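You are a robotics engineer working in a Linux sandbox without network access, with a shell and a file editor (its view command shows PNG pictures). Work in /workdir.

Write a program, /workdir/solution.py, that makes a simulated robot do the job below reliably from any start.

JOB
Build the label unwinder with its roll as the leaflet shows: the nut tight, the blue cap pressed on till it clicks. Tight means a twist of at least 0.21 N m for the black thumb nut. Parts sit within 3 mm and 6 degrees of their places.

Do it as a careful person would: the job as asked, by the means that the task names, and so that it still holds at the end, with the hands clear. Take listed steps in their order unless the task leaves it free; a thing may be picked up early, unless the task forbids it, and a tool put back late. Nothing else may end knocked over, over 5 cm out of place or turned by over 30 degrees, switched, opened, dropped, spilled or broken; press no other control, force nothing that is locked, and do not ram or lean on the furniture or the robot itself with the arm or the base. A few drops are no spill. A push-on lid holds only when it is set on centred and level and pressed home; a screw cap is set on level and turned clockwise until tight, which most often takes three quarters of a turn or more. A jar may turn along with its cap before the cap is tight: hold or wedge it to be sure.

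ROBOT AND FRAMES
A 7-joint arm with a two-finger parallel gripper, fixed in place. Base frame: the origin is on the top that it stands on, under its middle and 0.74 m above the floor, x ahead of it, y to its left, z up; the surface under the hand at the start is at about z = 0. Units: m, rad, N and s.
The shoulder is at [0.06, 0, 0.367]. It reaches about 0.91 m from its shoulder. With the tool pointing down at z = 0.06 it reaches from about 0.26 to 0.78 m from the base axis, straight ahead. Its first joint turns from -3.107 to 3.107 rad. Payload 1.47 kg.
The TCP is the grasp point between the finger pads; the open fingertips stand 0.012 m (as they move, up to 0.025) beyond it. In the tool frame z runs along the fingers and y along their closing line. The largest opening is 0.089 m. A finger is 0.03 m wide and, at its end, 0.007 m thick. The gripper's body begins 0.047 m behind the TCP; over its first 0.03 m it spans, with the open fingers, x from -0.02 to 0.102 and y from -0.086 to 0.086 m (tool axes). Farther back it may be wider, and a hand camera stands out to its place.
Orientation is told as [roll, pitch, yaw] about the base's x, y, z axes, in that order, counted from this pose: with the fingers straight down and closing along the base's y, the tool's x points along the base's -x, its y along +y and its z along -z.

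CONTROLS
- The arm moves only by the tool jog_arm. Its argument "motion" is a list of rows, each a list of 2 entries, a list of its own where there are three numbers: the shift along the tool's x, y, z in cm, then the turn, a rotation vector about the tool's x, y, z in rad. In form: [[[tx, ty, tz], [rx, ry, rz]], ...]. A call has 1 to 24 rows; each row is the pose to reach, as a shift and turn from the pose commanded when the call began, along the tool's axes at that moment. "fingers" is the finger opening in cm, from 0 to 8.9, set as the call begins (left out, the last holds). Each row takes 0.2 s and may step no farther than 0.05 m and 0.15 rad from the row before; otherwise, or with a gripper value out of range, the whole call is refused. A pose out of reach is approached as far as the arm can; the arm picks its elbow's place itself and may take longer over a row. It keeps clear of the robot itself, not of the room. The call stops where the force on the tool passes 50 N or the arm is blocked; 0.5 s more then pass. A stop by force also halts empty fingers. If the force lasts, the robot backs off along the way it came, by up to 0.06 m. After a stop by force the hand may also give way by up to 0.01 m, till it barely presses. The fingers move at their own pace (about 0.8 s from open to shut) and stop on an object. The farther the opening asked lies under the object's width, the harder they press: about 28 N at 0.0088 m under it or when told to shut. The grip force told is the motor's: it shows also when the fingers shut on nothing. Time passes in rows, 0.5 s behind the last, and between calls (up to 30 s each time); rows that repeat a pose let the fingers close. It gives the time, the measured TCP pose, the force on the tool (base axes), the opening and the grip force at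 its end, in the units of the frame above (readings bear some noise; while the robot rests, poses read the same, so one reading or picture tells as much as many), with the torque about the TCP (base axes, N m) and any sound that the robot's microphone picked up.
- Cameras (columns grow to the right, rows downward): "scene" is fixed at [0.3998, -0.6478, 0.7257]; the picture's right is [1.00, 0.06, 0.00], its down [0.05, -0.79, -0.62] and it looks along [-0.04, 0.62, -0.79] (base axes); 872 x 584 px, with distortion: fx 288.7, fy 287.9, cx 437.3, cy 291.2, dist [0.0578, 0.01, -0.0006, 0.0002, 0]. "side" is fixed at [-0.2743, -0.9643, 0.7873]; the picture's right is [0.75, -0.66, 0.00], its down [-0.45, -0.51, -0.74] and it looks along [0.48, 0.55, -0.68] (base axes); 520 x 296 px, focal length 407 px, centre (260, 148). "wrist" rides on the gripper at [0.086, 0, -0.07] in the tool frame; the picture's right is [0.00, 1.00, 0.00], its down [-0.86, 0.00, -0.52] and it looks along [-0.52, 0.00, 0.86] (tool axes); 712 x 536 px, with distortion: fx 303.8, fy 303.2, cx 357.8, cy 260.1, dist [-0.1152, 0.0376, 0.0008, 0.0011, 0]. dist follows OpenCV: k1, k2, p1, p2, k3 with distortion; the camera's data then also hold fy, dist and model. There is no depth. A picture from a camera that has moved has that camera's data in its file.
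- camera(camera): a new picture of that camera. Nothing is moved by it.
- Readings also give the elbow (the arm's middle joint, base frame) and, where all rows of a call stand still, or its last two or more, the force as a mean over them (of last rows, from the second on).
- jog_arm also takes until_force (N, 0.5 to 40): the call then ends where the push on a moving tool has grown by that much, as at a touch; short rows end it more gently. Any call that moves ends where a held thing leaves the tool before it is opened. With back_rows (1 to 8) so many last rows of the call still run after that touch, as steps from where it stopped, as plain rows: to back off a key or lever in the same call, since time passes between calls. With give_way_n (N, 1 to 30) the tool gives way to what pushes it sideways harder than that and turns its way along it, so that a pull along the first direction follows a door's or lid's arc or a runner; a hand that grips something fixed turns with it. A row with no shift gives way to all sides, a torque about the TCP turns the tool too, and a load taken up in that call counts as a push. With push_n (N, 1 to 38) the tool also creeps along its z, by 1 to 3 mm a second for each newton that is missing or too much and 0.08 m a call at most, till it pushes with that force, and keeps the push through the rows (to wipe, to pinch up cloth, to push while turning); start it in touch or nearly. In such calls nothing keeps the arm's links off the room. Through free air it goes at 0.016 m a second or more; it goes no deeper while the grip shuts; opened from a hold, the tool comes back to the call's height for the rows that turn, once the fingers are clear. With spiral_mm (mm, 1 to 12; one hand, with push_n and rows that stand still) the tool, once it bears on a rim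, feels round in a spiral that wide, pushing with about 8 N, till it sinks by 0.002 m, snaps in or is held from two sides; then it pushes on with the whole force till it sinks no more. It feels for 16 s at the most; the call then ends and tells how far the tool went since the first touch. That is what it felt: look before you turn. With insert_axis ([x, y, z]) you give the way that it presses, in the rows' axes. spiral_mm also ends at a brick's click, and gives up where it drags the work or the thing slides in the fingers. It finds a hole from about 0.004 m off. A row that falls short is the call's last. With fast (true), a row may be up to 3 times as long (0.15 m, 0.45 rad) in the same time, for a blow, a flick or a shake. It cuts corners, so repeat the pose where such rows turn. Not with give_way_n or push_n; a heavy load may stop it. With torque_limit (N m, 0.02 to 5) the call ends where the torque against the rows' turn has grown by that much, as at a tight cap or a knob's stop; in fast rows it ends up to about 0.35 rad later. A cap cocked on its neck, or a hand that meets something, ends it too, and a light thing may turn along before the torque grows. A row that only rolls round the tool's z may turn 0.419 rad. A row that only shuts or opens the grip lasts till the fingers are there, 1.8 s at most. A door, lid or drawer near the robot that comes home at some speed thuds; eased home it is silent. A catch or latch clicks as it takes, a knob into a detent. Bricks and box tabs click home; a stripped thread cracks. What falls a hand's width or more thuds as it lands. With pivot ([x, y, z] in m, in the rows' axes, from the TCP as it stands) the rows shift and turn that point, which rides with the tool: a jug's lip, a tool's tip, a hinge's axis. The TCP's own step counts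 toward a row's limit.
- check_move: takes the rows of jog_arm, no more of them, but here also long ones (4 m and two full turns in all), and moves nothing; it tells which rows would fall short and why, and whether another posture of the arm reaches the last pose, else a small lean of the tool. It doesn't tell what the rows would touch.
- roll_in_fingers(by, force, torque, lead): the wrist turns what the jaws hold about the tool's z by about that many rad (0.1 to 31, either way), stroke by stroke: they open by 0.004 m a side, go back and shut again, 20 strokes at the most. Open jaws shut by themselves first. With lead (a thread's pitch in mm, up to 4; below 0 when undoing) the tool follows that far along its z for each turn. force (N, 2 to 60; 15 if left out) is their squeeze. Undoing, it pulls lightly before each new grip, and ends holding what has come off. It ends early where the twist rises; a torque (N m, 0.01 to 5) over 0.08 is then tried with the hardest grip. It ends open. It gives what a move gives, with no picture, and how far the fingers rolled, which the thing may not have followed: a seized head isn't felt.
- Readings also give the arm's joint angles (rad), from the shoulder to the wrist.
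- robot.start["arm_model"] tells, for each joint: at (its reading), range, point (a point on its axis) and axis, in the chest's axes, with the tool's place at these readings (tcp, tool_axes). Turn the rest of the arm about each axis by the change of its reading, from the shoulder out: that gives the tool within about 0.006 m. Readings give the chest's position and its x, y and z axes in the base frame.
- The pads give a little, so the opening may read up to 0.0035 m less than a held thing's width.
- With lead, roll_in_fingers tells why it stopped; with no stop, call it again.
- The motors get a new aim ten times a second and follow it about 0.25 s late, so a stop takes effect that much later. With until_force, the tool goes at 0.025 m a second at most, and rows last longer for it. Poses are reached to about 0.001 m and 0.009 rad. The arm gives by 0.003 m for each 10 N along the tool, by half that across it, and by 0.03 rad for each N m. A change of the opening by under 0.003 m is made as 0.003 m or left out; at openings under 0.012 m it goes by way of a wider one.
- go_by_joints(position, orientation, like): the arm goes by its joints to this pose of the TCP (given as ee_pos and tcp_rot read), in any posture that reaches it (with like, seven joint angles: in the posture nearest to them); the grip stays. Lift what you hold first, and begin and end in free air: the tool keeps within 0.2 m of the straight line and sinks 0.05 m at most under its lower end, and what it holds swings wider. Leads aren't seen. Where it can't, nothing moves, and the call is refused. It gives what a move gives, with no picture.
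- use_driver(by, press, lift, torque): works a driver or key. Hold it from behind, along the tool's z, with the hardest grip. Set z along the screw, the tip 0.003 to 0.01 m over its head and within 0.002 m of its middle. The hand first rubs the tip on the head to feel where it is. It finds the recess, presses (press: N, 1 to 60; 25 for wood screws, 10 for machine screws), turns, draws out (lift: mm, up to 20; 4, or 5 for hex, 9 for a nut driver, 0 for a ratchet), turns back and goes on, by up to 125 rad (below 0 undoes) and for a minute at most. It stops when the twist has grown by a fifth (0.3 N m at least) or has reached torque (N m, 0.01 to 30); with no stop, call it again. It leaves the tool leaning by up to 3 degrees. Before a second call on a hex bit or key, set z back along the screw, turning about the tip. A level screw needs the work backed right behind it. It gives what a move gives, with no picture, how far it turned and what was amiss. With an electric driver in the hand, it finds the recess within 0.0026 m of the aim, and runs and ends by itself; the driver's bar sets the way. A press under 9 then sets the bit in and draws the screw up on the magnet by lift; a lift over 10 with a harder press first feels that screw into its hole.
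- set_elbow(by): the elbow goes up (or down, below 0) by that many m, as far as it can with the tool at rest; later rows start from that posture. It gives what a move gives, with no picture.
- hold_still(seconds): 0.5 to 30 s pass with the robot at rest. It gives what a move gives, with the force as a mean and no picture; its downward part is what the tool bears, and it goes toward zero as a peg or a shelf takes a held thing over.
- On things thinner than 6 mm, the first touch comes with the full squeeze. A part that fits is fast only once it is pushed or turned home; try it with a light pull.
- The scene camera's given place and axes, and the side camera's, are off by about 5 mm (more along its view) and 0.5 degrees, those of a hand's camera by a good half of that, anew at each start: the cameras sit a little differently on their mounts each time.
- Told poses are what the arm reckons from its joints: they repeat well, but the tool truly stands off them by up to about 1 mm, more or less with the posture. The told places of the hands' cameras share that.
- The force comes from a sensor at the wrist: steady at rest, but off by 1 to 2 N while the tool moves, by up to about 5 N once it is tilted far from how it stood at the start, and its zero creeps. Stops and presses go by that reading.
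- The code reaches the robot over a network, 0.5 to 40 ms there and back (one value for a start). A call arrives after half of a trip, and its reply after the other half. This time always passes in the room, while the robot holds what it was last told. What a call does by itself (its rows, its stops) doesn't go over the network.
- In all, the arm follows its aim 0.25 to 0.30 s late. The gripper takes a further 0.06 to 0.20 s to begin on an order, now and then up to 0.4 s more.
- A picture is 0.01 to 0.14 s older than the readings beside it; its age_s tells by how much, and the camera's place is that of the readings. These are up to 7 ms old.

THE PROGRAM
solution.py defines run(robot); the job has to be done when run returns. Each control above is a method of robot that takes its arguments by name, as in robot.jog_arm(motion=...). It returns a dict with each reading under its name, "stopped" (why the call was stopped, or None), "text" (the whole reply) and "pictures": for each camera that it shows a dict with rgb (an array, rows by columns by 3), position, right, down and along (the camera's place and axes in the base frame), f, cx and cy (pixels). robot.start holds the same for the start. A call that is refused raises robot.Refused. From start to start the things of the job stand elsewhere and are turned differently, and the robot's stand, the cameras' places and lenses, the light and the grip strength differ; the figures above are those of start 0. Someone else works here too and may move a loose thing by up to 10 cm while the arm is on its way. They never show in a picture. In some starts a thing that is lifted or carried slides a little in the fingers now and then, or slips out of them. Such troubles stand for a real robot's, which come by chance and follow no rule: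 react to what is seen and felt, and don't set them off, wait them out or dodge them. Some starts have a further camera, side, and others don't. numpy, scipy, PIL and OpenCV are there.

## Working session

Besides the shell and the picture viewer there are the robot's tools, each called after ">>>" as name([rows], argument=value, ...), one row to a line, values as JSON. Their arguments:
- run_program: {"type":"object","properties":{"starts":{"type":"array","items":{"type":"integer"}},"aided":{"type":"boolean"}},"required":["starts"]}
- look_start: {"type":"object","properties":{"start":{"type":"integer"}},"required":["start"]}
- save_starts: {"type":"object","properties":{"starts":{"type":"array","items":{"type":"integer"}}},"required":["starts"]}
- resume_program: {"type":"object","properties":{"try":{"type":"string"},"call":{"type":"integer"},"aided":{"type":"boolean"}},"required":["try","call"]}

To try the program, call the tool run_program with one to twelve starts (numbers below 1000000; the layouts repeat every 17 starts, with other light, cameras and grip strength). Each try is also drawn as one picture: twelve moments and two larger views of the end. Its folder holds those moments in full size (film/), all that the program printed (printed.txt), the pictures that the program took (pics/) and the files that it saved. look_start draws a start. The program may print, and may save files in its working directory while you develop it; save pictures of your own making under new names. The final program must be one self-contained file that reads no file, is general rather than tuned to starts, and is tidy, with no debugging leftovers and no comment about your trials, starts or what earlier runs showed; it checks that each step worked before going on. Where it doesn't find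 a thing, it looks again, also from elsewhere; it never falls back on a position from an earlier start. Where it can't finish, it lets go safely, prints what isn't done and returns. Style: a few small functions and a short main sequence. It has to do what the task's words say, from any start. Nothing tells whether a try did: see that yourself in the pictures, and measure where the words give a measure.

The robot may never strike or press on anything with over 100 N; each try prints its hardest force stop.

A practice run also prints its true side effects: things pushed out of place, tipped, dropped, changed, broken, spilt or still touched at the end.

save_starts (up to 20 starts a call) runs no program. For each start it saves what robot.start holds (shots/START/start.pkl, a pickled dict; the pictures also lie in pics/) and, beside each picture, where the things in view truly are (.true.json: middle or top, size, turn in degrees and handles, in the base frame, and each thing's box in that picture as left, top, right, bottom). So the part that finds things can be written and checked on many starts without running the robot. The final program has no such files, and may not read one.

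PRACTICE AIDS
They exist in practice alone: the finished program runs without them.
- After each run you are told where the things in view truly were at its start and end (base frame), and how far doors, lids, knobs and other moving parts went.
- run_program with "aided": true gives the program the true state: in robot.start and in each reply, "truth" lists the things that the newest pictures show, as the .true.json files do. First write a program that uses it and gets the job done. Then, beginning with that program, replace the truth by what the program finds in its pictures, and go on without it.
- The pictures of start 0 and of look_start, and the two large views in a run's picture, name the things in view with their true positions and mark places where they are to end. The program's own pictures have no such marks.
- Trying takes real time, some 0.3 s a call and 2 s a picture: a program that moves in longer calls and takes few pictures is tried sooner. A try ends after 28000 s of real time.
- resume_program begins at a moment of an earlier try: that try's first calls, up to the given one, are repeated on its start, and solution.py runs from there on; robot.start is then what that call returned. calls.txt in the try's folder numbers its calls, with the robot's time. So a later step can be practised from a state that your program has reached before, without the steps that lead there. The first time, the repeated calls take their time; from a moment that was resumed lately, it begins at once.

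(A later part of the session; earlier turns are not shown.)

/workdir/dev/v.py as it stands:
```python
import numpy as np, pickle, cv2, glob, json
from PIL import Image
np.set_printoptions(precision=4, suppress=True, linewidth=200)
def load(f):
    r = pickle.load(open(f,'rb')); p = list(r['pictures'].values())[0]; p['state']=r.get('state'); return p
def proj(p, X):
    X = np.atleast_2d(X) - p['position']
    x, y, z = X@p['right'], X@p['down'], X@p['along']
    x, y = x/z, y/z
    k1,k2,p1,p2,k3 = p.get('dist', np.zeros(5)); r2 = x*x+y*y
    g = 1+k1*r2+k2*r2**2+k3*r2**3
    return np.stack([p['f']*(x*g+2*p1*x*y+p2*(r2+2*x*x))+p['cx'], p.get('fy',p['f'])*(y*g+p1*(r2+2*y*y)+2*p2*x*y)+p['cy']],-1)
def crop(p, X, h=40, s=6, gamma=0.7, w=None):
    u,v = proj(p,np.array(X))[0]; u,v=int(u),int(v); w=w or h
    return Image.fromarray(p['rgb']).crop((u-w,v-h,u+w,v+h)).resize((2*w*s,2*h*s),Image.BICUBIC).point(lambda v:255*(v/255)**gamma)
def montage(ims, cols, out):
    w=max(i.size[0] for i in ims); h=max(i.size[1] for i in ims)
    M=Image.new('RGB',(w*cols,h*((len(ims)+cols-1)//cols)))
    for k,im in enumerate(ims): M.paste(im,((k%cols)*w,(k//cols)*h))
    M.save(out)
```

```bash
cd /workdir; cat src/e_bench.py src/f_job.py
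```

```text
# ---------------------------------------------------------------- what stands where

PEDESTAL = np.array([[-0.13, -0.135, 0.068], [0.14, 0.225, 0.1]])
HAND_BOXES = ([[-0.022, -0.062, -0.08], [0.022, 0.062, -0.047]],
              [[-0.04, -0.062, -0.16], [0.04, 0.062, -0.08]],
              [[0.06, -0.025, -0.11], [0.105, 0.025, -0.047]],
              [[-0.07, -0.03, -0.16], [-0.04, 0.03, -0.1]],
              [[-0.045, -0.045, -0.26], [0.045, 0.045, -0.16]])
VOXEL = 0.01


def hand_points(opening):
    return np.vstack([box_points(box, 0.008) for box in finger_boxes(opening)[:4]]
                     + [box_points(box, 0.022) for box in (*finger_boxes(opening)[4:], *HAND_BOXES)])


def post_shape(post):
    return ((post.radius, PLATE[2], post.top), *([COLLAR] if post is SHORT_POST else []))


class Bench:
    """The poses of the plate and the parts, and a map of everything else."""

    def __init__(self):
        self.plate = None
        self.loose = {}         # part: pose
        self.mounted = {}       # part: height of its foot on its post
        self.free = self.corner = None

    def on_post(self, post, z=0.0):
        return make_pose(apply(self.plate, [post.offset, 0, z]), self.plate[:3, :3])

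    def bodies(self, without=None):
        """Shape and pose of the posts and the parts."""
        return ([(post_shape(post), self.on_post(post)) for post in (SPINDLE, SHORT_POST)]
                + [(part.shape, pose) for part, pose in self.loose.items() if part is not without]
                + [(part.shape, self.on_post(part.post, z)) for part, z in self.mounted.items() if part is not without])

    def hulls(self, without=None):
        return [apply(pose, shape_points(shape)) for shape, pose in self.bodies(without)]

    def plate_distance(self, points):
        return box_distance(apply(np.linalg.inv(self.plate), points), PLATE * [-0.5, -0.5, 0], PLATE * [0.5, 0.5, 1])

    def distance(self, points, without=None):
        """How far points are from the known things."""
        return np.min([self.plate_distance(points), box_distance(points, *PEDESTAL)]
                      + [shape_distance(shape, apply(np.linalg.inv(pose), points)) for shape, pose in self.bodies(without)], 0)

    def map_room(self, views):
        """Carves away the space through which wood or a known thing is seen.

        What is left counts as solid up to a bottle's height, and farther in as high as a leaning leaflet.
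        """
        self.corner = np.r_[self.plate[:2, 3] - 0.7, 0]
        cells = self.corner + VOXEL * np.stack(np.mgrid[:141, :141, :21], -1)
        known = self.hulls() + [apply(self.plate, box_points([PLATE * [-0.5, -0.5, 0], PLATE * [0.5, 0.5, 1]], 1))]
        solid = np.ones(cells.shape[:3], bool)
        for view in views:
            bare = view.masks["wood"] | view.hull_mask(known, grow=5)
            bare = ndimage.binary_opening(ndimage.binary_closing(bare, iterations=2), iterations=4) & view.masks["seen"]
            solid[solid] = ~view.sample(bare, view.project(cells[solid]))
        depth = VOXEL * ndimage.distance_transform_edt(solid[..., 0])
        solid = np.logical_and.accumulate(solid, axis=2) & (cells[..., 2] < 0.07 + 2 * depth[..., None])
        self.free = VOXEL * (ndimage.distance_transform_edt(~solid) - ndimage.distance_transform_edt(solid))

    def room_distance(self, points):
        """How far points are from the things that are only mapped; negative inside them."""
        return ndimage.map_coordinates(self.free, np.moveaxis((points - self.corner) / VOXEL, -1, 0), order=1, mode="nearest")

    def taken(self, floor, without):
        """The cells of a floor that other things cover."""
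        cells = np.dstack([floor.xy, np.full(floor.xy.shape[:2], 0.002)])
        return self.distance(cells, without) < 0.003


# ---------------------------------------------------------------- choosing poses

TWISTS = np.arange(-2.7, 2.71, 0.3)
LEANS = (0.0, 0.2, -0.2, 0.35, -0.35, 0.5, -0.5, 0.65, -0.65)
GAP = 0.016             # how much wider than a part the fingers open


def grip_pose(part, lean):
    """The tool's pose in the frame of the part that it holds."""
    axes, reach = tool_pose([0, 0, 0], 0, lean)[:3, :3], fingertip_reach(part.width)
    on_axis = axes @ [np.clip(0.035 * lean, -0.0105, 0.0105), 0, reach]
    return make_pose([-on_axis[0], 0, part.tips + reach * np.cos(lean) + 0.015 * abs(np.sin(lean))], axes)


def crowding(bench, tool, hand, part):
    """A cost for how near the hand comes to other things at a pose and on its way there."""
    points = np.vstack([apply(raised(tool, tool[2, 3] + up), hand) for up in (0, 0.025, 0.06)])
    known, room = bench.distance(points, part).min(), bench.room_distance(points).min()
    if known < 0.0015 or points[:, 2].min() < 0.001:
        return np.inf
    return max(0, 1 - known / 0.014) ** 2 + 0.5 * max(0, 1 - room / 0.03) ** 2


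def best_pose(arm, bench, part, choices):
    """The cheapest of some (cost, tool pose) pairs, counting the room around it and the arm's ease."""
    hand, best = hand_points(part.width + GAP), (np.inf, None)
    for cost, tool in sorted(choices, key=lambda choice: choice[0]):
        if cost >= best[0]:
            break
        postures = [arm.solve(pose) for pose in (tool, raised(tool, 0.12), raised(tool, TRAVEL_HEIGHT))]
        if all(joints is not None and abs(joints[6]) < 2.8 for joints in postures):
            cost += crowding(bench, tool, hand, part) + 0.04 * postures[0][6] ** 2 + 0.3 * postures[0][4] ** 2
            best = min(best, (cost, tool), key=lambda choice: choice[0])
    if best[1] is None:
        raise Trouble(f"the hand finds no room at the {part.name}")
    return best[1]


def around(arm, position):
    """Upright poses at a place, turned to suit each twist of the hand."""
    return [make_pose(position, turn(yaw_of(arm.twisted(position, twist)) * UP)) for twist in TWISTS]


def plan_grip(arm, bench, part, place, pull=np.zeros(3)):
    """The tool's pose for taking a part: upright where it can be, leaning where it must, closing along any pull."""
    return best_pose(arm, bench, part, [(bool(lean) + abs(lean) + 4 * (pose[:3, 0] @ pull) ** 2, pose @ grip_pose(part, lean))
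                                        for pose in around(arm, place[:3, 3]) for lean in LEANS])


def free_places(arm, bench, radius):
    """Some empty places on the bench that are easy to reach, the best first."""
    places = bench.plate[:3, 3] + box_points([[-0.4, -0.4, 0], [0.4, 0.4, 0]], 0.02)[::2]
    room = np.minimum(bench.distance(places + 0.002 * UP), bench.room_distance(places) - 0.03) - radius
    reach = np.linalg.norm(places[:, :2] - arm.column, axis=1)
    merit = np.minimum(room, 0.07) - np.maximum(np.abs(reach - 0.47) - 0.15, 0) \
        - 0.04 * np.linalg.norm(places[:, :2] - arm.pose[:2, 3], axis=1)
    return places[np.argsort(-merit)[:3]]


def strain(arm, plate):
    """How far a post stands outside the ring in which the upright hand works well."""
    return max(abs(arm.polar(apply(plate, [post.offset, 0, 0]))[0] - 0.47) - 0.23 for post in (SPINDLE, SHORT_POST))


def plan_drag(arm, bench):
    """A short, clear shift that brings the base into easy reach."""
    rim = box_points([PLATE * [-0.5, -0.5, 0], PLATE * [0.5, 0.5, 0]], 0.02)

    def cost(shift):
        if strain(arm, shifted(bench.plate, shift)) > -0.035:
            return np.inf
        swept = np.vstack([apply(shifted(bench.plate, share * shift), rim) for share in (0.5, 1)])
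        room = min([bench.room_distance(swept).min()] + [np.linalg.norm(swept - pose[:3, 3], axis=1).min() - part.radius
                                                         for part, pose in bench.loose.items()])
        return np.linalg.norm(shift) + 3 * max(0, 0.05 - room)

    shift = min(np.vstack([circle(length, 0, 24) for length in np.arange(0.04, 0.25, 0.015)]), key=cost)
    if cost(shift) == np.inf:
        raise Trouble("the unwinder base cannot be brought into reach")
    return shift


# ---------------------------------------------------------------- looking

ON_BENCH = (0.01, 0.01, 0, 0, 0, 0)
PLATE_ON_BENCH = (0.01, 0.01, 0, 0, 0, 0.05)


def look_around(arm, middle, twists, aside=0.0):
    views = []
    for twist in twists:
        position = middle + aside * arm.twisted(middle, twist)[:3, 1]
        arm.travel(arm.twisted(arm.within_reach(position), twist))
        views.append(arm.look())
    return views


def find_plate(arm):
    """The plate's rough place, from the fixed camera or else from the hand's."""
    views = [View(arm.robot.start["pictures"]["scene"])]
    score, plate = spot_plate(Floor(views, arm.column, 0.95))
    if score < 0.6:
        views = look_around(arm, np.r_[arm.pose[:2, 3], 0.32], (2.4, 0.8, -0.8, -2.4)) + [arm.look_from_afar()]
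        score, plate = spot_plate(Floor(views, arm.column, 0.95))
    if score < 0.45:
        raise Trouble("the unwinder base is nowhere to be seen")
    return plate


def survey(arm, bench):
    """Looks all round from above the plate; measures it and the camera's seat, finds the parts and maps the rest."""
    for _ in range(3):
        middle, way = bench.plate[:2, 3], np.sign(arm.twist_of(arm.pose))
        high = look_around(arm, np.r_[middle, 0.3], way * np.array([2.4, 0.8, -0.8, -2.4]), 0.08)
        low = look_around(arm, np.r_[middle, 0.2], way * np.array([-1.8, 0, 1.8]))
        _, plate = spot_plate(Floor(high[2:] + low, middle, 0.26))
        plate, fit = fit_outline(high + low, plate_outline, plate, PLATE_ON_BENCH, 10, calibrate=True)
        bench.plate = max((plate, plate @ make_pose([0, 0, 0], turn(np.pi * UP))),
                          key=lambda pose: sum(post_contrast(view, pose) for view in high + low))
        if fit > 0.6:
            spot_parts(bench, Floor(high + low, bench.plate[:2, 3], 0.62), [p for p in PARTS if p not in bench.mounted])
            return bench.map_room(high + low)
        arm.mount[:] = 0
    raise Trouble("the unwinder base cannot be measured")


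def spot_parts(bench, floor, parts):
    for part in parts:
        bench.loose.pop(part, None)
    for part in sorted(parts, key=lambda p: -p.radius):
        score, place = spot_part(floor, part, bench.taken(floor, part))
        if score > 0.3:
            bench.loose[part] = place


def measure_part(view, bench, part):
    """Looks for a part near where it was; tells whether it is there, and notes its place."""
    floor = Floor([view], bench.loose[part][:2, 3], 0.16)
    score, place = spot_part(floor, part, bench.taken(floor, part))
    place, fit = fit_outline([view], partial(part_outline, part), place, ON_BENCH, 8)
    if score > 0.3 and fit > 0.55:
        bench.loose[part] = place
    return score > 0.3 and fit > 0.55


def measure_plate(view, bench, hidden=()):
    """Follows small shifts of the plate; tells whether it is still about where it was."""
    plate, fit = fit_outline([view], plate_outline, bench.plate, (0.002, 0.002, 0, 0, 0, 0.01), 5, [*bench.hulls(), *hidden])
    if fit > 0.6:
        bench.plate = plate
    return fit > 0.6


def measure_in_hand(view, part, held):
    """The held part's pose in the tool frame, which changes when it slides in the fingers."""
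    fits = [fit_outline([view], partial(part_outline, part), shifted(view.tool @ held, -slide * UP),
                        (0.0007, 0.0004, 0.002, 0, 0.01, 0), 4) for slide in (0, 0.004, 0.008, 0.012)]
    pose, fit = next(f for f in fits if f[1] > max(fit for _, fit in fits) - 0.1)
    return np.linalg.inv(view.tool) @ pose if fit > 0.5 else held


def height_on_post(view, bench, part):
    """The height of a part's foot on its post, or None if it is not seen there."""
    fits = []
    for z in np.arange(part.seat, part.post.top + 0.004, 0.006):
        pose, fit = fit_outline([view], partial(part_outline, part), bench.on_post(part.post, z),
                                (0.0007, 0.0007, 0.002, 0, 0, 0), 3)
        fits.append((fit, pose[2, 3]))
        if fit > 0.75:
            break
    fit, z = max(fits)
    return z if fit > 0.5 else None


# ---------------------------------------------------------------- handling

def pick(arm, bench, part):
    """Takes a loose part off the bench; returns its pose in the tool frame."""
    for _ in range(4):
        if part not in bench.loose:
            survey(arm, bench)
        if part not in bench.loose:
            raise Trouble(f"the {part.name} is nowhere to be seen")
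        place = bench.loose[part]
        tool = plan_grip(arm, bench, part, place)
        arm.travel(raised(tool, TRAVEL_HEIGHT))
        arm.open(part.width + GAP)
        for height in (part.height + 0.05, None):
            if not measure_part(arm.look(), bench, part):
                del bench.loose[part]
                break
            shift = bench.loose[part][:3, 3] - place[:3, 3]
            if np.linalg.norm(shift) > 0.008:
                break
            if height is None:
                return close_on(arm, bench, part, shifted(tool, shift))
            arm.move(raised(shifted(tool, shift), height))
    raise Trouble(f"the {part.name} is not where it was seen")


def close_on(arm, bench, part, tool):
    arm.settle(raised(tool, arm.height))
    arm.move(tool, step=0.005, until_force=8)
    arm.grip(part.width, part.squeeze)
    held = np.linalg.inv(arm.pose) @ make_pose(bench.loose.pop(part)[:3, 3], turn(yaw_of(arm.pose) * UP))
    held[1, 3] = 0
    arm.move(shifted(arm.pose, 0.012 * UP), step=0.006)
    return held


def set_down(arm, bench, part, held):
    """Stands the held part on an empty place."""
    tool = best_pose(arm, bench, part, [(0.1 * rank, pose @ np.linalg.inv(held)) for rank, place in
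                                        enumerate(free_places(arm, bench, part.radius)) for pose in around(arm, place)])
    arm.travel(raised(tool, tool[2, 3] + 0.025))
    arm.glide(shifted(tool, -0.002 * UP), step=0.002, until_force=4)
    bench.loose[part] = make_pose([*(arm.pose @ held)[:2, 3], 0])
    let_go(arm, part)


def let_go(arm, part):
    arm.open(part.width + GAP)
    arm.rise()


def fetch(arm, bench, part):
    """Takes a part so that it stands in line with the fingers, by way of an easier place if need be."""
    held = pick(arm, bench, part)
    if held[2, 2] > -0.995:
        set_down(arm, bench, part, held)
        held = pick(arm, bench, part)
    return held


def aim_at_post(arm, bench, part, held):
    """Holds the part upright just over its post; returns its pose in the tool frame."""
    for _ in range(3):
        seated = [(0.4 * (pose[:3, 0] @ bench.plate[:3, 0]) ** 2, pose @ np.linalg.inv(held))
                  for pose in around(arm, bench.on_post(part.post, part.post.top)[:3, 3])]
        arm.travel(shifted(best_pose(arm, bench, part, seated), 0.022 * UP))
        view = arm.look()
        held = measure_in_hand(view, part, held)
        if measure_plate(view, bench, [apply(view.tool @ held, shape_points(part.shape))]):
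            over = make_pose(bench.on_post(part.post, part.post.top + 0.018)[:3, 3], turn(yaw_of(arm.pose) * UP))
            arm.settle(over @ np.linalg.inv(held))
            return held
        survey(arm, bench)
    raise Trouble("the unwinder base is not where it was seen")


def slide_down(arm, part, held, foot):
    """Lowers the held part along its post to a height, feeling for the way where it catches."""
    def height():
        return (arm.pose @ held)[2, 3]

    def press(down_to, step, force):
        return height() < down_to + 0.001 or arm.glide(shifted(arm.pose, (down_to - height()) * UP), step, until_force=force)

    entered = max(foot, part.post.top - 0.006)
    enough = foot + (0.003 if part is NUT else 0.007)
    if press(entered, 0.0015, 6):
        press(foot, 0.003, 6)
    for _ in range(3):
        if height() > enough:
            press(foot, 0.0025, 9)
        if height() > enough:
            arm.call("jog_arm", motion=[STILL] * 3, push_n=8, spiral_mm=5)
    if height() > max(entered, enough):
        raise Trouble(f"the {part.name} does not go on to its post")


def tighten_nut(arm):
    """Screws the nut down, then measures the twist that it bears."""
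    arm.least_width = None
    for _ in range(4):
        if "torque asked for" in arm.call("roll_in_fingers", by=12, force=15, torque=0.27, lead=1.25)["text"]:
            break
    rest, twist = arm.state["torque"][2], 0.0
    arm.grip(NUT.width, NUT.squeeze)
    for _ in range(16):
        twist = max(twist, arm.call("jog_arm", motion=[[[0, 0, 0], [0, 0, 0.025]]])["torque"][2] - rest)
        if twist > 0.3:
            break
    print(f"The nut bears a twist of {twist:.2f} N m.")


def press_cap(arm):
    for force in (25, 35):
        if "snap" in arm.call("jog_arm", motion=[STILL] * 3, push_n=force, spiral_mm=4)["text"]:
            return
    raise Trouble("the cap did not click")


def put_on(arm, bench, part):
    held = aim_at_post(arm, bench, part, fetch(arm, bench, part))
    if part is CAP:
        arm.glide(shifted(arm.pose, -0.022 * UP), 0.0015, until_force=6)
        press_cap(arm)
    elif part is NUT:
        slide_down(arm, part, held, part.post.top - 0.0055)
        tighten_nut(arm)
    else:
        slide_down(arm, part, held, max(part.seat - 0.001, part.post.top - 0.042 - held[2, 3]))
    let_go(arm, part)
    view = arm.look()
    measure_plate(view, bench, [apply(bench.on_post(part.post, part.seat), shape_points(part.shape))])
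    z = height_on_post(view, bench, part)
    print(f" {part.name} foot at {z} seat {part.seat}")
    if z is None:
        raise Trouble(f"the {part.name} is not on its post")
    bench.mounted[part] = z


def drag_base(arm, bench):
    """Pulls the base into easy reach by one of its bare posts."""
    post = min((SPINDLE, SHORT_POST), key=lambda p: abs(arm.polar(bench.on_post(p)[:3, 3])[0] - 0.47))
    handle = Part("post", "", post_shape(post), 0, 2 * post.radius, max(0.026, post.top - 0.063), post, 0)
    shift = plan_drag(arm, bench)
    tool = plan_grip(arm, bench, handle, bench.on_post(post), shift / np.linalg.norm(shift))
    arm.travel(raised(tool, TRAVEL_HEIGHT))
    arm.open(handle.width + GAP)
    if measure_plate(arm.look(), bench):
        arm.move(raised(tool, post.top + 0.035))
        arm.move(tool, step=0.005, until_force=8)
        arm.grip(handle.width, handle.squeeze)
        arm.glide(shifted(arm.pose, shift), step=0.008)
        bench.plate = shifted(bench.plate, shift)
        let_go(arm, handle)
    survey(arm, bench)


def run(robot):
    arm, bench = Arm(robot), Bench()
    try:
        bench.plate = find_plate(arm)
        survey(arm, bench)
        if strain(arm, bench.plate) > 0:
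            drag_base(arm, bench)
        for part in PARTS:
            for attempt in range(3):
                try:
                    put_on(arm, bench, part)
                    break
                except Trouble as why:
                    print(f"{part.name}: {why} at {arm.state['ee_pos']} t={arm.state['clock']}")
                    if arm.least_width is not None or attempt == 2:
                        raise
                    arm.open(0.089)
                    if attempt:
                        raise
    except Trouble as why:
        print("Not done:", why)
```

```bash
cd /workdir; ls runs | tail -30; cat lg; cat mk; cat dev/debug.py; cat dev/base.py; ls runs/012_start4
```

```text
002_start0
003_start0
004_start0
005_start0
007_start10
008_start0
009_start0
010_start0
010_start1
010_start2
010_start3
011_start2
012_start1
012_start10
012_start4
012_start5
012_start6
012_start7
012_start8
012_start9
#!/bin/bash
# compact log view: lg RUN [from-call] [to-call]
f=$(ls -d /workdir/runs/$1* | head -1)/log.txt
awk -v a=${2:-0} -v b=${3:-99999} '/^  #/{n=substr($1,2)+0} n>=a&&n<=b' $f | sed -E "s/'motion'/m/; s/jog_a //; s/ Tz=-?0\.0[0-9]?//; s/ q=\[[^]]*\]//; s/, /,/g; s/  +/ /g; s/\([0-9.]+s\)//; s/'//g; s/fit_outline/fit/; s/tilt 0.0 //; s/([0-9]\.[0-9]{4})[0-9]+/\1/g" | cut -c1-${W:-220}
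#!/bin/bash
cd /workdir; cat src/[a-z]_*.py > solution.py
[ "$1" = final ] || cat dev/debug.py >> solution.py
python3 -m py_compile solution.py; wc -l solution.py


# ======== development only
import pickle as _pk, time as _tm
np.set_printoptions(precision=4, suppress=True, linewidth=220)
class _Logged:
    def __init__(s, robot):
        s._r = robot; s.start = robot.start; s.Refused = robot.Refused; s.n = 0; s.pic = 0; s.last = robot.start
    def __getattr__(s, name):
        f = getattr(s._r, name)
        def g(**k):
            s.n += 1
            a = {x: (len(v) if x == 'motion' else v) for x, v in k.items() if x not in ('like', 'orientation', 'position')}
            try: r = f(**k)
            except s.Refused as e:
                print(f'  #{s.n} {name} {a} REFUSED {e}'); raise
            if name == 'camera':
                s.pic += 1
                st = {x: v for x, v in s.last.items() if x not in ('pictures', 'truth')}
                _pk.dump({'state': st, 'cam': {x: v for x, v in r['pictures'][k['camera']].items() if x != 'rgb'}, 'name': k['camera'], 'truth': r.get('truth')}, open(f'st{s.pic:03d}.pkl', 'wb'))
                print(f'  #{s.n} pic {s.pic} {k["camera"]}')
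                if r.get('truth'): _TRUTH.update({t['name']: t for t in r['truth']})
            elif name == 'check_move': print(f'  #{s.n} check {r["text"][:150]}')
            else:
                s.last = r
                std = ('clock','ee_pos','tcp_rot','wrist_force','torque','width','grip_force','joint angles','elbow','joints allow','chest','stopped in','mean force')
                extra = [x[:260] for x in r['text'].split('\n') if not x.startswith(std)]
                print(f'  #{s.n} {name[:5]} {a} t={r["clock"]} p={r["ee_pos"]} r={r["tcp_rot"]} F={r["wrist_force"]} Tz={r["torque"][2]} w={r["width"]} g={r["grip_force"]} q={np.round(r["joint angles"],1)[[2,6]]}', (r['stopped'] or '')[:90], extra or '')
            return r
        return g
_TRUTH = {}
def _wrap(name, show):
    f = globals()[name]
    def g(*a, **k):
        t = _tm.process_time(); r = f(*a, **k); print(f' {name}', show(a, r), f'({_tm.process_time()-t:.1f}s)'); return r
    globals()[name] = g
def _pose(P): return f'{(P[:3,3]*1000).round(1)} tilt {np.degrees(np.arccos(min(1,P[2,2]))):.1f} yaw {np.degrees(np.arctan2(P[1,0],P[0,0])):.1f}'
def _nm(o): return o.args[0].name if hasattr(o, 'args') else 'plate'
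_wrap('fit_outline', lambda a, r: f'{_nm(a[1])} {_pose(r[0])} d={((r[0]-a[2])[:3,3]*1000).round(1)} q={r[1]:.2f}')
_wrap('spot_part', lambda a, r: f'{a[1].name} {r[0]:.2f} {r[1][:2,3].round(3)}')
_wrap('spot_plate', lambda a, r: f'{r[0]:.2f} {_pose(r[1])}')
_run = run
def run(robot):
    import sys, io, traceback
    real = sys.stdout; log = open('log.txt', 'w', buffering=1)
    class T:
        def write(s, x):
            log.write(x); s.b = getattr(s, 'b', '') + x
            while '\n' in s.b:
                l, s.b = s.b.split('\n', 1)
                if not l.startswith(' '): real.write(l[:200] + '\n')
        def flush(s): pass
    sys.stdout = T()
    try: _run(_Logged(robot))
    except Exception: print(traceback.format_exc()); raise
    finally: sys.stdout = real
_survey = survey
def survey(arm, bench):
    try: return _survey(arm, bench)
    finally: np.save('mount.npy', arm.mount); np.save('seat.npy', arm.seat); print(' mount', arm.mount[:3]*1000, np.degrees(arm.mount[3:]))
import sys,os,time,re; sys.path.insert(0,'dev')
from v import *
exec(''.join(open(f).read() for f in sorted(glob.glob('src/[a-z]_*.py'))))
NAME={p.name.split()[-1]:p for p in PARTS}
def toolof(st): return make_pose(st['ee_pos'],Rotation.from_euler('xyz',st['tcp_rot']).as_matrix()@TOOL_DOWN)
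def mkview(f,mount):
    p=load(f); st=p['state']; v=View(p,mount,toolof(st) if st else None,st['width'] if st else None); v.rgb=p['rgb']; return v
def rdir(run): return sorted(glob.glob(f'runs/{run}*'))[0]
def rview(run,k,mount=None):
    d=rdir(run); s=pickle.load(open(f'{d}/st{k:03d}.pkl','rb'))
    fs=[f for f in sorted(glob.glob(f'{d}/pics/*.png'),key=lambda f:int(os.path.basename(f).split('_')[0])) if not os.path.basename(f).startswith('000')]
    p=dict(s['cam']); p['rgb']=np.array(Image.open(fs[k-1]).convert('RGB'))
    if mount is None: mount=np.load(f'{d}/mount.npy') if os.path.exists(f'{d}/mount.npy') else np.zeros(6)
    v=View(p,toolof(s['state']),s['state']['width'],np.load(f'{d}/seat.npy') if os.path.exists(f'{d}/seat.npy') else np.linalg.inv(toolof(s['state']))@camera_pose(p),mount) if s['name']=='wrist' else View(p); v.rgb=p['rgb']; v.truth=s.get('truth'); return v
def draw(v,outline,pose,h=60,s=4,hidden=None):
    pts,px,n,g=find_edges(v,outline,pose,2,hidden); m=v.project(apply(pose,pts))
    c=v.project(pose[:3,3]+pose[:3,2]*0.012).astype(int)
    im=np.array(Image.fromarray(v.rgb).crop((c[0]-h,c[1]-h,c[0]+h,c[1]+h)).resize((2*h*s,2*h*s),Image.BICUBIC).point(lambda v:255*(v/255)**0.7))
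    for a,b,gg,nn in zip(m,px,g,n):
        q=((a-c+h+0.5)*s).astype(int); ok=gg>=EDGE and abs((a-b)@nn)<1
        cv2.circle(im,(int(q[0]),int(q[1])),1,(0,255,0) if ok else (255,0,255),-1)
    return Image.fromarray(im)
def maskim(v):
    im=np.zeros(v.image.shape,np.uint8)
    for k,col in (('wood',(120,90,50)),('light',(230,230,230)),('dark',(70,70,90)),('green',(0,200,0)),('red',(255,0,0)),('orange',(255,140,0)),('blue',(0,0,255))): im[v.masks[k]]=col
    im[~v.masks['seen']]=(0.5*v.image[~v.masks['seen']]+[60,0,60]).astype(np.uint8); return Image.fromarray(im)
def resurvey(run,n=7):
    mount=np.zeros(6); vs=[rview(run,k,mount) for k in range(1,n+1)]; b=Bench()
    _,pl=spot_plate(Floor(vs[2:],vs[-1].tool[:2,3],0.26)); pl,fit=fit_outline(vs,plate_outline,pl,PLATE_ON_BENCH,10,calibrate=True)
    b.plate=max((pl,pl@make_pose([0,0,0],turn(np.pi*UP))),key=lambda pose:sum(post_contrast(v,pose) for v in vs))
    spot_parts(b,Floor(vs,b.plate[:2,3],0.62),PARTS); return vs,b
def mapim(b,s=4):
    solid=b.free<0; H=(solid*np.arange(1,solid.shape[2]+1)).max(2)/solid.shape[2]
    im=cv2.applyColorMap((H*255).astype(np.uint8),cv2.COLORMAP_TURBO)[...,::-1].copy(); im[H==0]=255
    im=cv2.resize(im,None,fx=s,fy=s,interpolation=cv2.INTER_NEAREST)
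    px=lambda p:tuple(int(x) for x in (((p[:2]-b.corner[:2])/VOXEL+.5)*s)[::-1])
    for p,P in b.loose.items(): cv2.circle(im,px(P[:3,3]),int(p.radius/VOXEL*s),(0,0,0),1)
    cv2.polylines(im,[np.array([px(apply(b.plate,[x*.1,y*.06,0])) for x,y in ((1,1),(1,-1),(-1,-1),(-1,1))])],True,(0,0,0))
    cv2.circle(im,px(np.array([.06,0])),8,(255,0,255),2)
    return Image.fromarray(im)
calls.txt
film
film.png
log.txt
mount.npy
pics
printed.txt
seat.npy
solution.py
st001.pkl
st002.pkl
st003.pkl
st004.pkl
st005.pkl
st006.pkl
st007.pkl
st008.pkl
st009.pkl
st010.pkl
st011.pkl
st012.pkl
st013.pkl
st014.pkl
st015.pkl
st016.pkl
st017.pkl
st018.pkl
st019.pkl
st020.pkl
st021.pkl
st022.pkl
st023.pkl
st024.pkl
st025.pkl
st026.pkl
st027.pkl
st028.pkl
st029.pkl
st030.pkl
st031.pkl
```

```bash
cd /workdir; W=170 ./lg 012_start7 | tail -n 75 | head -n 45
```

```text
 #86 {m: 6} t=132.2 p=[0.6664,0.2157,0.1998] r=[-0.007,0.0,-2.807] F=[0.0,-0.3,0.1] w=0.03 g=26.4 
 #87 go_by {} t=133.6 p=[0.5522,0.1948,0.2006] r=[-0.002,-0.002,-2.62] F=[0.3,-0.3,0.3] w=0.03 g=26.3 
 #88 go_by {} t=134.9 p=[0.4374,0.1746,0.2002] r=[-0.012,-0.002,-2.409] F=[0.1,0.1,0.1] w=0.03 g=26.4 
 #89 {m: 2} t=135.8 p=[0.4381,0.1745,0.1709] r=[0.0,0.002,-2.408] F=[0.1,0.2,0.0] w=0.03 g=25.8 
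 #90 pic 22 wrist
 fit orange flange [437.9 174.6 132.6] tilt 0.4 yaw -138.0 d=[0.1 0.4 0.2] q=0.99 
 fit orange flange [437.9 174.6 132.5] tilt 0.4 yaw -138.0 d=[0.1 0.4 4.1] q=1.00 
 fit orange flange [437.4 174.2 125.9] tilt 0.4 yaw -138.0 d=[-0.4 -0. 1.5] q=0.38 
 fit orange flange [436.1 173.4 117.4] tilt 0.7 yaw -138.0 d=[-1.6 -0.8 -3. ] q=0.29 
 fit plate [410. 198.6 0. ] yaw 136.7 d=[-1.4 0.3 0. ] q=0.71 
 #91 {m: 1} t=136.7 p=[0.4364,0.1742,0.1659] r=[-0.008,0.007,-2.409] F=[-0.5,-0.1,-1.0] w=0.03 g=26.1 
 #92 {m: 1} t=137.4 p=[0.4356,0.1739,0.1667] r=[-0.012,-0.002,-2.409] F=[-0.2,-0.3,-0.6] w=0.03 g=25.9 
 #93 {m: 17,until_force: 6} t=141.2 p=[0.4357,0.1741,0.1479] r=[-0.012,0.0,-2.409] F=[0.0,0.6,0.1] w=0.03 g=26.5 stopped in row 16: the force on the tool changed by as mu
 #94 {m: 20,until_force: 9} t=144.1 p=[0.4359,0.1748,0.1269] r=[-0.014,0.003,-2.408] F=[0.2,0.9,1.1] w=0.03 g=26.1 stopped in row 12: the force on the tool changed by as 
 #95 {m: 3,push_n: 8,spiral_mm: 5} t=148.7 p=[0.4359,0.1758,0.1003] r=[-0.007,0.0,-2.405] F=[-0.4,-0.5,0.8] w=0.03 g=25.6 stopped in row 3: it sank and bears again,or is 
 #96 {m: 3,fingers: 4.6} t=150.2 p=[0.4359,0.1758,0.1003] r=[-0.005,0.0,-2.405] F=[-0.1,-0.2,0.5] w=0.046 g=0.0 
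 #97 {m: 4} t=151.6 p=[0.4359,0.1759,0.1997] r=[-0.005,0.002,-2.407] F=[0.3,0.0,0.0] w=0.046 g=0.0 
 #98 pic 23 wrist
 fit plate [411.6 198.4 0. ] yaw 137.1 d=[ 1.6 -0.2 0. ] q=0.68 
 fit orange flange [435.6 176.3 61.8] yaw 137.1 d=[-1.7 1.7 0.1] q=0.90 
 orange flange foot at 0.0617 seat 0.0617
 #99 go_by {} t=153.1 p=[0.4561,-0.0435,0.2002] r=[0.002,0.003,3.035] F=[0.1,0.0,0.0] w=0.046 g=0.0 
 #100 pic 24 wrist
 spot_part red brake ring 0.90 [ 0.455 -0.044] 
 fit red brake ring [454.8 -43.5 0. ] yaw 0.0 d=[-0.1 0.1 0. ] q=0.94 
 #101 {m: 6} t=155.0 p=[0.4547,-0.0422,0.0602] r=[0.0,-0.002,3.035] F=[-0.2,-0.5,0.2] w=0.046 g=0.2 
 #102 pic 25 wrist
 spot_part red brake ring 0.87 [ 0.457 -0.045] 
 fit red brake ring [455.2 -43. 0. ] yaw 0.0 d=[-1.6 1.5 0. ] q=1.00 
 #103 {m: 1} t=155.8 p=[0.4546,-0.0435,0.0602] r=[0.002,-0.002,3.034] F=[0.0,-0.3,0.2] w=0.046 g=0.0 
 #104 {m: 1} t=156.5 p=[0.4558,-0.0429,0.0604] r=[0.002,-0.002,3.035] F=[-0.4,-0.6,0.4] w=0.046 g=0.1 
 #105 {m: 1} t=157.3 p=[0.4548,-0.0422,0.0601] r=[-0.005,0.0,3.035] F=[-0.5,-0.3,0.1] w=0.046 g=0.0 
 #106 {m: 7,until_force: 8} t=159.2 p=[0.4558,-0.0435,0.0268] r=[-0.003,0.0,3.035] F=[0.1,-0.1,0.3] w=0.046 g=0.2 
 #107 {m: 4,fingers: 2.3} t=161.5 p=[0.4558,-0.0435,0.0266] r=[-0.003,0.0,3.035] F=[0.2,-0.3,0.4] w=0.0283 g=17.3 
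 #108 {m: 2} t=162.4 p=[0.4549,-0.0438,0.0383] r=[-0.003,0.0,3.035] F=[-0.3,-0.2,0.3] w=0.0283 g=17.3 
 #109 {m: 7} t=164.4 p=[0.454,-0.0434,0.2006] r=[-0.003,0.0,3.035] F=[-0.4,-0.1,-0.5] w=0.0283 g=17.3 
 #110 go_by {} t=165.6 p=[0.4381,0.1759,0.2001] r=[-0.002,-0.003,-2.41] F=[-0.3,-0.2,0.6] w=0.0283 g=18.0 
 #111 {m: 2} t=166.6 p=[0.4377,0.174,0.1592] r=[0.0,0.0,-2.409] F=[0.0,-0.5,-0.2] w=0.0283 g=17.3 
 #112 pic 26 wrist
 fit red brake ring [436.5 173.3 131.9] tilt 0.2 yaw -138.0 d=[-0.7 -0.3 -0.7] q=0.88 
 fit red brake ring [436.4 173.2 131.7] tilt 0.3 yaw -138.0 d=[-0.8 -0.4 3.1] q=0.88 
 fit red brake ring [436.4 173.7 124.2] tilt 0.2 yaw -138.0 d=[-0.8 0.2 -0.4] q=0.19 
 fit red brake ring [437.1 173.5 119.6] tilt 0.2 yaw -138.0 d=[-0.1 -0.1 -1. ] q=0.28 
 fit plate [410.2 198.8 0. ] yaw 136.9 d=[-1.4 0.4 0. ] q=0.74 
 #113 {m: 1} t=167.4 p=[0.4367,0.1756,0.1549] r=[-0.009,0.004,-2.408] F=[-0.1,-0.8,0.1] w=0.0283 g=17.1 
```

```bash
cd /workdir; W=150 ./lg 012_start7 113 124; echo; W=150 ./lg 012_start1 38 62|grep -v "fit \|spot"; echo;  grep -n "Not done\|nut:" runs/012_start4/log.txt; W=170 ./lg 012_start4 | tail -n 34
```

```text
 #113 {m: 1} t=167.4 p=[0.4367,0.1756,0.1549] r=[-0.009,0.004,-2.408] F=[-0.1,-0.8,0.1] w=0.0283 g=17.1 
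 #114 {m: 16,until_force: 6} t=171.2 p=[0.4371,0.1761,0.1353] r=[-0.009,0.002,-2.408] F=[-0.5,-0.3,0.8] w=0.0283 g=16.7 stopped in row 16: the force o
 #115 {m: 9,until_force: 9} t=172.4 p=[0.4371,0.1761,0.1349] r=[-0.009,0.004,-2.408] F=[0.0,-0.3,0.2] w=0.0296 g=20.5 stopped in row 3: the force on t
 #116 {m: 3,push_n: 8,spiral_mm: 5} t=190.7 p=[0.4367,0.1752,0.1143] r=[-0.013,0.007,-2.428] F=[-6.9,5.9,9.8] w=0.03 g=27.9 [the tool went since the f
 #117 {m: 3,fingers: 4.6} t=192.7 p=[0.4365,0.1752,0.1143] r=[-0.014,0.007,-2.428] F=[-0.1,-0.3,-0.2] w=0.046 g=0.0 
 #118 {m: 4} t=194.0 p=[0.437,0.1698,0.1956] r=[-0.005,0.006,-2.437] F=[-0.3,-0.5,0.3] w=0.046 g=0.1 
red brake ring: the hand did not get where it should (out of reach) at [0.437,0.1698,0.1956] t=194.0
 #119 {m: 3,fingers: 8.9} t=195.8 p=[0.4375,0.1698,0.1957] r=[-0.005,0.006,-2.437] F=[-0.1,-0.4,0.5] w=0.0888 g=0.0 
 #120 go_by {} t=198.8 p=[0.4287,0.277,0.3005] r=[0.002,0.002,-0.099] F=[-0.1,-0.3,0.2] w=0.0888 g=0.1 
 #121 pic 27 wrist
 #122 go_by {} t=201.4 p=[0.4878,0.1783,0.3002] r=[0.0,0.002,-1.948] F=[0.0,-0.4,0.2] w=0.0888 g=0.2 
 #123 pic 28 wrist
 #124 go_by {} t=204.0 p=[0.3881,0.1221,0.3002] r=[0.004,-0.002,2.695] F=[0.3,-0.3,0.1] w=0.0888 g=0.0 

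 #38 go_by {} t=60.2 p=[0.1078,-0.6186,0.1997] r=[0.0,-0.002,-0.148] F=[0.0,-0.4,-0.1] w=0.0221 g=0.2 
 #39 pic 15 wrist
 mount [-2.4978 -0.0067 -0.7995] [ 0.1657 0.1712 -0.0814]
 #40 go_by {} t=64.3 p=[0.2555,-0.5909,0.1994] r=[0.002,-0.002,0.993] F=[0.2,0.3,0.1] w=0.0221 g=0.0 
 #41 go_by {} t=66.0 p=[0.4033,-0.5629,0.1995] r=[0.002,-0.002,2.119] F=[0.0,0.2,-0.2] w=0.0221 g=0.2 
 #42 {m: 3,fingers: 4.0} t=67.6 p=[0.4033,-0.5628,0.1995] r=[0.002,-0.002,2.117] F=[0.1,0.0,-0.2] w=0.04 g=0.1 
 #43 pic 16 wrist
 #44 {m: 6} t=69.5 p=[0.4042,-0.5648,0.0627] r=[-0.004,0.005,2.117] F=[0.0,0.2,0.2] w=0.04 g=0.0 
 #45 pic 17 wrist
 #46 {m: 1} t=70.3 p=[0.4027,-0.5637,0.0622] r=[0.002,-0.007,2.117] F=[0.1,0.0,-0.1] w=0.04 g=0.0 
 #47 {m: 1} t=71.1 p=[0.4042,-0.5637,0.0632] r=[0.005,0.002,2.126] F=[0.0,-0.2,0.0] w=0.04 g=0.0 
 #48 {m: 1} t=71.8 p=[0.403,-0.5641,0.062] r=[-0.004,0.003,2.117] F=[0.0,0.0,0.0] w=0.04 g=0.1 
 #49 {m: 7,until_force: 8} t=73.8 p=[0.4035,-0.5636,0.0279] r=[-0.004,0.003,2.117] F=[0.5,0.0,0.2] w=0.04 g=0.1 
 #50 {m: 4,fingers: 1.4000} t=75.6 p=[0.4032,-0.5632,0.0277] r=[-0.004,0.003,2.117] F=[0.1,0.0,0.1] w=0.0239 g=25.0 
 #51 {m: 3} t=76.7 p=[0.403,-0.5636,0.039] r=[-0.004,0.003,2.117] F=[0.0,0.1,-0.1] w=0.0239 g=24.6 
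 #52 {m: 7} t=78.9 p=[0.4034,-0.5633,0.2006] r=[-0.004,0.003,2.117] F=[0.1,0.1,-0.2] w=0.0239 g=25.7 
 #53 go_by {} t=80.2 p=[0.2668,-0.6079,0.2] r=[-0.002,0.002,1.449] F=[-0.1,-0.2,-0.3] w=0.0239 g=25.8 
 #54 go_by {} t=81.4 p=[0.1288,-0.6544,0.2] r=[-0.003,0.005,0.777] F=[-0.1,-0.5,0.1] w=0.0239 g=25.3 
 #55 {m: 2} t=82.5 p=[0.1309,-0.6527,0.1597] r=[-0.004,0.004,0.78] F=[0.4,0.4,-0.2] w=0.0239 g=25.2 
 #56 pic 18 wrist
 #57 {m: 1} t=83.4 p=[0.1287,-0.654,0.1558] r=[-0.007,0.0,0.778] F=[0.1,0.0,0.0] w=0.0239 g=25.5 
 #58 {m: 1} t=84.1 p=[0.1302,-0.6534,0.1554] r=[-0.002,0.007,0.779] F=[0.1,0.0,-0.2] w=0.0239 g=25.2 
 #59 {m: 16,until_force: 6} t=87.9 p=[0.13,-0.6535,0.1314] r=[-0.002,0.007,0.779] F=[-0.1,0.0,0.0] w=0.0239 g=25.3 
 #60 {m: 22,until_force: 6} t=90.1 p=[0.1299,-0.654,0.1161] r=[-0.002,0.007,0.779] F=[0.0,0.7,0.5] w=0.0239 g=24.6 stopped in row 8: the force on the 
 #61 {m: 20,until_force: 9} t=91.4 p=[0.1298,-0.654,0.1152] r=[-0.002,0.007,0.779] F=[0.0,0.5,-0.2] w=0.0239 g=25.4 stopped in row 4: the force on the
 #62 {m: 3,push_n: 8,spiral_mm: 5} t=111.5 p=[0.1291,-0.6484,0.0632] r=[-0.024,0.049,0.797] F=[0.9,-8.7,4.5] w=0.0239 g=25.3 [the tool went since the 

229:black thumb nut: go_by_joints was refused: it found no way there; nothing moved at [0.0962, -0.2454, 0.2002] t=213.6
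232:black thumb nut: go_by_joints was refused: it found no way there; nothing moved at [0.0963, -0.2457, 0.2004] t=215.3
233:Not done: go_by_joints was refused: it found no way there; nothing moved
 #132 go_by {} t=193.0 p=[0.1897,-0.3356,0.1998] r=[0.0,0.0,2.238] F=[0.3,-0.2,-0.4] w=0.0284 g=17.1 [stops so far: 1,the hardest at 50 N]
 #133 go_by {} t=194.2 p=[0.2704,-0.2197,0.1998] r=[0.0,0.006,2.932] F=[0.3,-0.1,-0.3] w=0.0284 g=16.8 [stops so far: 1,the hardest at 50 N]
 #134 {m: 2} t=195.8 p=[0.2705,-0.2202,0.1594] r=[0.002,0.006,2.934] F=[0.4,-0.1,-0.3] w=0.0284 g=17.1 [stops so far: 1,the hardest at 50 N]
 #135 pic 28 wrist
 fit red brake ring [ 269.7 -220. 131.3] tilt 0.2 yaw 168.1 d=[-1. 0.3 -0.9] q=0.88 
 fit red brake ring [ 269.5 -219.9 131.1] tilt 0.1 yaw 168.1 d=[-1.2 0.4 2.9] q=0.91 
 fit red brake ring [ 270.4 -220.2 123.1] tilt 0.3 yaw 168.1 d=[-0.4 0.1 -1.1] q=0.09 
 fit red brake ring [ 270.8 -220.2 121.6] tilt 0.1 yaw 168.1 d=[0.1 0.1 1.4] q=0.10 
 fit plate [ 267.9 -255.2 0. ] yaw -94.5 d=[ 0.1 -0.5 0. ] q=1.00 
 #136 {m: 1} t=196.7 p=[0.2714,-0.2202,0.1564] r=[0.002,0.006,2.934] F=[0.6,-0.2,-0.3] w=0.0284 g=17.2 [stops so far: 1,the hardest at 50 N]
 #137 {m: 17,until_force: 6} t=200.6 p=[0.2713,-0.2206,0.1362] r=[0.002,0.004,2.934] F=[-0.1,-0.1,-0.1] w=0.0284 g=17.3 stopped in row 17: the force on the tool changed b
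 #138 {m: 9,until_force: 9} t=201.7 p=[0.2713,-0.2207,0.1359] r=[0.002,0.004,2.934] F=[0.3,-0.1,-0.4] w=0.0284 g=16.9 stopped in row 3: the force on the tool changed by a
 #139 {m: 3,push_n: 8,spiral_mm: 5} t=205.8 p=[0.2697,-0.2197,0.1143] r=[0.004,0.005,2.941] F=[0.4,-0.1,0.5] w=0.03 g=27.5 stopped in row 3: it sank and bears again,or is
 #140 {m: 3,fingers: 4.6} t=207.3 p=[0.2697,-0.2197,0.1142] r=[0.004,0.005,2.941] F=[0.5,-0.1,-0.3] w=0.046 g=0.1 [stops so far: 1,the hardest at 50 N]
 #141 {m: 4} t=208.6 p=[0.2694,-0.2191,0.2003] r=[0.004,0.007,2.943] F=[0.2,0.0,-0.6] w=0.046 g=0.1 [stops so far: 1,the hardest at 50 N]
 #142 pic 29 wrist
 fit plate [ 267.4 -254.9 0. ] yaw -94.4 d=[-0.6 0.3 0. ] q=1.00 
 fit red brake ring [ 270.5 -219.9 88.9] yaw -94.4 d=[0.4 0.1 1.2] q=0.91 
 red brake ring foot at 0.0888 seat 0.0877
 #143 go_by {} t=210.2 p=[0.1009,-0.2453,0.2003] r=[-0.005,0.0,1.735] F=[0.4,0.0,-0.2] w=0.046 g=0.0 [stops so far: 1,the hardest at 50 N]
 #144 pic 30 wrist
 spot_part black thumb nut 0.84 [ 0.097 -0.246] 
 fit black thumb nut [ 97.1 -246.1 0. ] yaw 0.0 d=[0.4 0.1 0. ] q=0.99 
 #145 {m: 5} t=211.8 p=[0.0961,-0.2468,0.0771] r=[0.007,0.0,1.737] F=[0.4,-0.2,-0.2] w=0.046 g=0.0 [stops so far: 1,the hardest at 50 N]
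 #146 pic 31 wrist
 spot_part black thumb nut 0.64 [ 0.087 -0.232] 
 fit black thumb nut [ 84.5 -228.9 0. ] yaw 0.0 d=[-2.6 3.2 0. ] q=0.97 
 #147 {m: 5} t=213.6 p=[0.0962,-0.2454,0.2002] r=[0.007,0.004,1.737] F=[0.6,0.0,-0.1] w=0.046 g=0.0 [stops so far: 1,the hardest at 50 N]
 #148 go_by_joints {} REFUSED it found no way there; nothing moved
black thumb nut: go_by_joints was refused: it found no way there; nothing moved at [0.0962,-0.2454,0.2002] t=213.6
 #149 {m: 3,fingers: 8.9} t=215.3 p=[0.0963,-0.2457,0.2004] r=[0.005,0.004,1.737] F=[0.5,0.0,-0.1] w=0.0888 g=0.0 [stops so far: 1,the hardest at 50 N]
 #150 go_by_joints {} REFUSED it found no way there; nothing moved
black thumb nut: go_by_joints was refused: it found no way there; nothing moved at [0.0963,-0.2457,0.2004] t=215.3
Not done: go_by_joints was refused: it found no way there; nothing moved
```

```bash
cd /workdir; grep -n "stops so far" runs/012_start4/log.txt | head -2 | cut -c1-100; n=$(grep "stops so far" runs/012_start4/log.txt | head -1 | awk '{print substr($1,2)}'); W=330 ./lg 012_start4 $((n-6)) $((n+5)); grep "#14[3-9]" runs/012_start4/log.txt | cut -c1-250; tail -5 runs/012_start4/calls.txt | cut -c1-400
```

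```text
74:  #49 jog_a {'motion': 3, 'push_n': 8, 'spiral_mm': 5} t=77.7 p=[0.2704, -0.2202, 0.0632] r=[0.01
75:  #50 jog_a {'motion': 3, 'fingers': 4.0} t=79.2 p=[0.2704, -0.2202, 0.0632] r=[0.014, 0.005, 2.9
 #43 {m: 2} t=62.0 p=[0.2707,-0.2215,0.1591] r=[0.0,0.0,2.934] F=[0.0,0.2,0.0] w=0.0232 g=24.9 
 #44 pic 12 wrist
 fit green bush [ 269.4 -221.1 132.1] yaw 168.1 d=[-0.5 0.2 -0.4] q=1.00 
 fit green bush [ 269.3 -221.1 132. ] yaw 168.1 d=[-0.6 0.2 3.5] q=1.00 
 fit green bush [ 270.6 -221.7 124.8] tilt 0.3 yaw 168.1 d=[ 0.7 -0.4 0.3] q=0.27 
 fit green bush [ 270.3 -221.7 124.3] tilt 0.3 yaw 168.1 d=[ 0.3 -0.4 3.8] q=0.27 
 fit plate [ 267.2 -255. 0. ] yaw -94.5 d=[-0.4 0.2 0. ] q=1.00 
 #45 {m: 1} t=62.8 p=[0.271,-0.2204,0.1546] r=[0.0,0.0,2.934] F=[0.2,0.0,0.1] w=0.0232 g=25.0 
 #46 {m: 16,until_force: 6} t=66.6 p=[0.2714,-0.2207,0.1307] r=[0.0,0.0,2.934] F=[-0.1,-0.1,-0.1] w=0.0232 g=24.6 
 #47 {m: 21,until_force: 6} t=68.5 p=[0.2714,-0.2209,0.1152] r=[0.0,0.0,2.934] F=[-0.2,0.2,0.4] w=0.0232 g=24.8 stopped in row 7: the force on the tool changed by as much as was asked; the commanded pos 
 #48 {m: 19,until_force: 9} t=69.6 p=[0.2714,-0.2209,0.1152] r=[0.0,0.0,2.934] F=[-0.2,0.2,-0.1] w=0.0232 g=25.1 stopped in row 3: the force on the tool changed by as much as was asked; the commanded pos 
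 #49 {m: 3,push_n: 8,spiral_mm: 5} t=77.7 p=[0.2704,-0.2202,0.0632] r=[0.014,0.007,2.932] F=[0.2,-0.1,0.5] w=0.0232 g=24.6 stopped in row 3: the force on the tool passed its limit at 50 N (the readings are from af [the tool went since the first touch: [-0.0011,0.0006,-0.0518],stops so far: 1,the hardest at 50 N]
 #50 {m: 3,fingers: 4.0} t=79.2 p=[0.2704,-0.2202,0.0632] r=[0.014,0.005,2.932] F=[0.2,0.0,0.3] w=0.0396 g=0.1 [stops so far: 1,the hardest at 50 N]
 #51 {m: 6} t=80.9 p=[0.2699,-0.2194,0.2] r=[0.014,0.007,2.932] F=[0.2,0.3,-0.1] w=0.0396 g=0.1 [stops so far: 1,the hardest at 50 N]
 #52 pic 13 wrist
 fit plate [ 267.5 -255.2 0. ] yaw -94.5 d=[ 0.3 -0.2 0. ] q=1.00 
 fit green bush [ 270.3 -219.8 13.7] yaw -94.5 d=[ 0.1 0.5 -0.3] q=0.78 
 green bush foot at 0.0136 seat 0.014
 #53 go_by {} t=83.2 p=[0.3887,-0.0595,0.2003] r=[0.004,0.0,2.367] F=[-0.1,-0.2,0.1] w=0.0396 g=0.1 [stops so far: 1,the hardest at 50 N]
 #54 pic 14 wrist
 spot_part grey platter 0.88 [ 0.388 -0.06 ] 
 fit grey platter [387. -59.3 0. ] yaw 0.0 d=[-0.7 0.9 0. ] q=1.00 
  #143 go_by {} t=210.2 p=[0.1009, -0.2453, 0.2003] r=[-0.005, 0.0, 1.735] F=[0.4, 0.0, -0.2] Tz=0.0 w=0.046 g=0.0 q=[-0. -0.]  ['stops so far: 1, the hardest at 50 N']
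  #144 pic 30 wrist
  #145 jog_a {'motion': 5} t=211.8 p=[0.0961, -0.2468, 0.0771] r=[0.007, 0.0, 1.737] F=[0.4, -0.2, -0.2] Tz=0.01 w=0.046 g=0.0 q=[-0.  0.]  ['stops so far: 1, the hardest at 50 N']
  #146 pic 31 wrist
  #147 jog_a {'motion': 5} t=213.6 p=[0.0962, -0.2454, 0.2002] r=[0.007, 0.004, 1.737] F=[0.6, 0.0, -0.1] Tz=0.01 w=0.046 g=0.0 q=[-0. -0.]  ['stops so far: 1, the hardest at 50 N']
  #148 go_by_joints {} REFUSED it found no way there; nothing moved
  #149 jog_a {'motion': 3, 'fingers': 8.9} t=215.3 p=[0.0963, -0.2457, 0.2004] r=[0.005, 0.004, 1.737] F=[0.5, 0.0, -0.1] Tz=0.01 w=0.0888 g=0.0 q=[-0. -0.]  ['stops so far: 1, the hardest at 50 N']
144 210.2 s camera
145 211.8 s jog_arm
146 211.8 s camera
147 213.6 s jog_arm
148 215.3 s jog_arm
```

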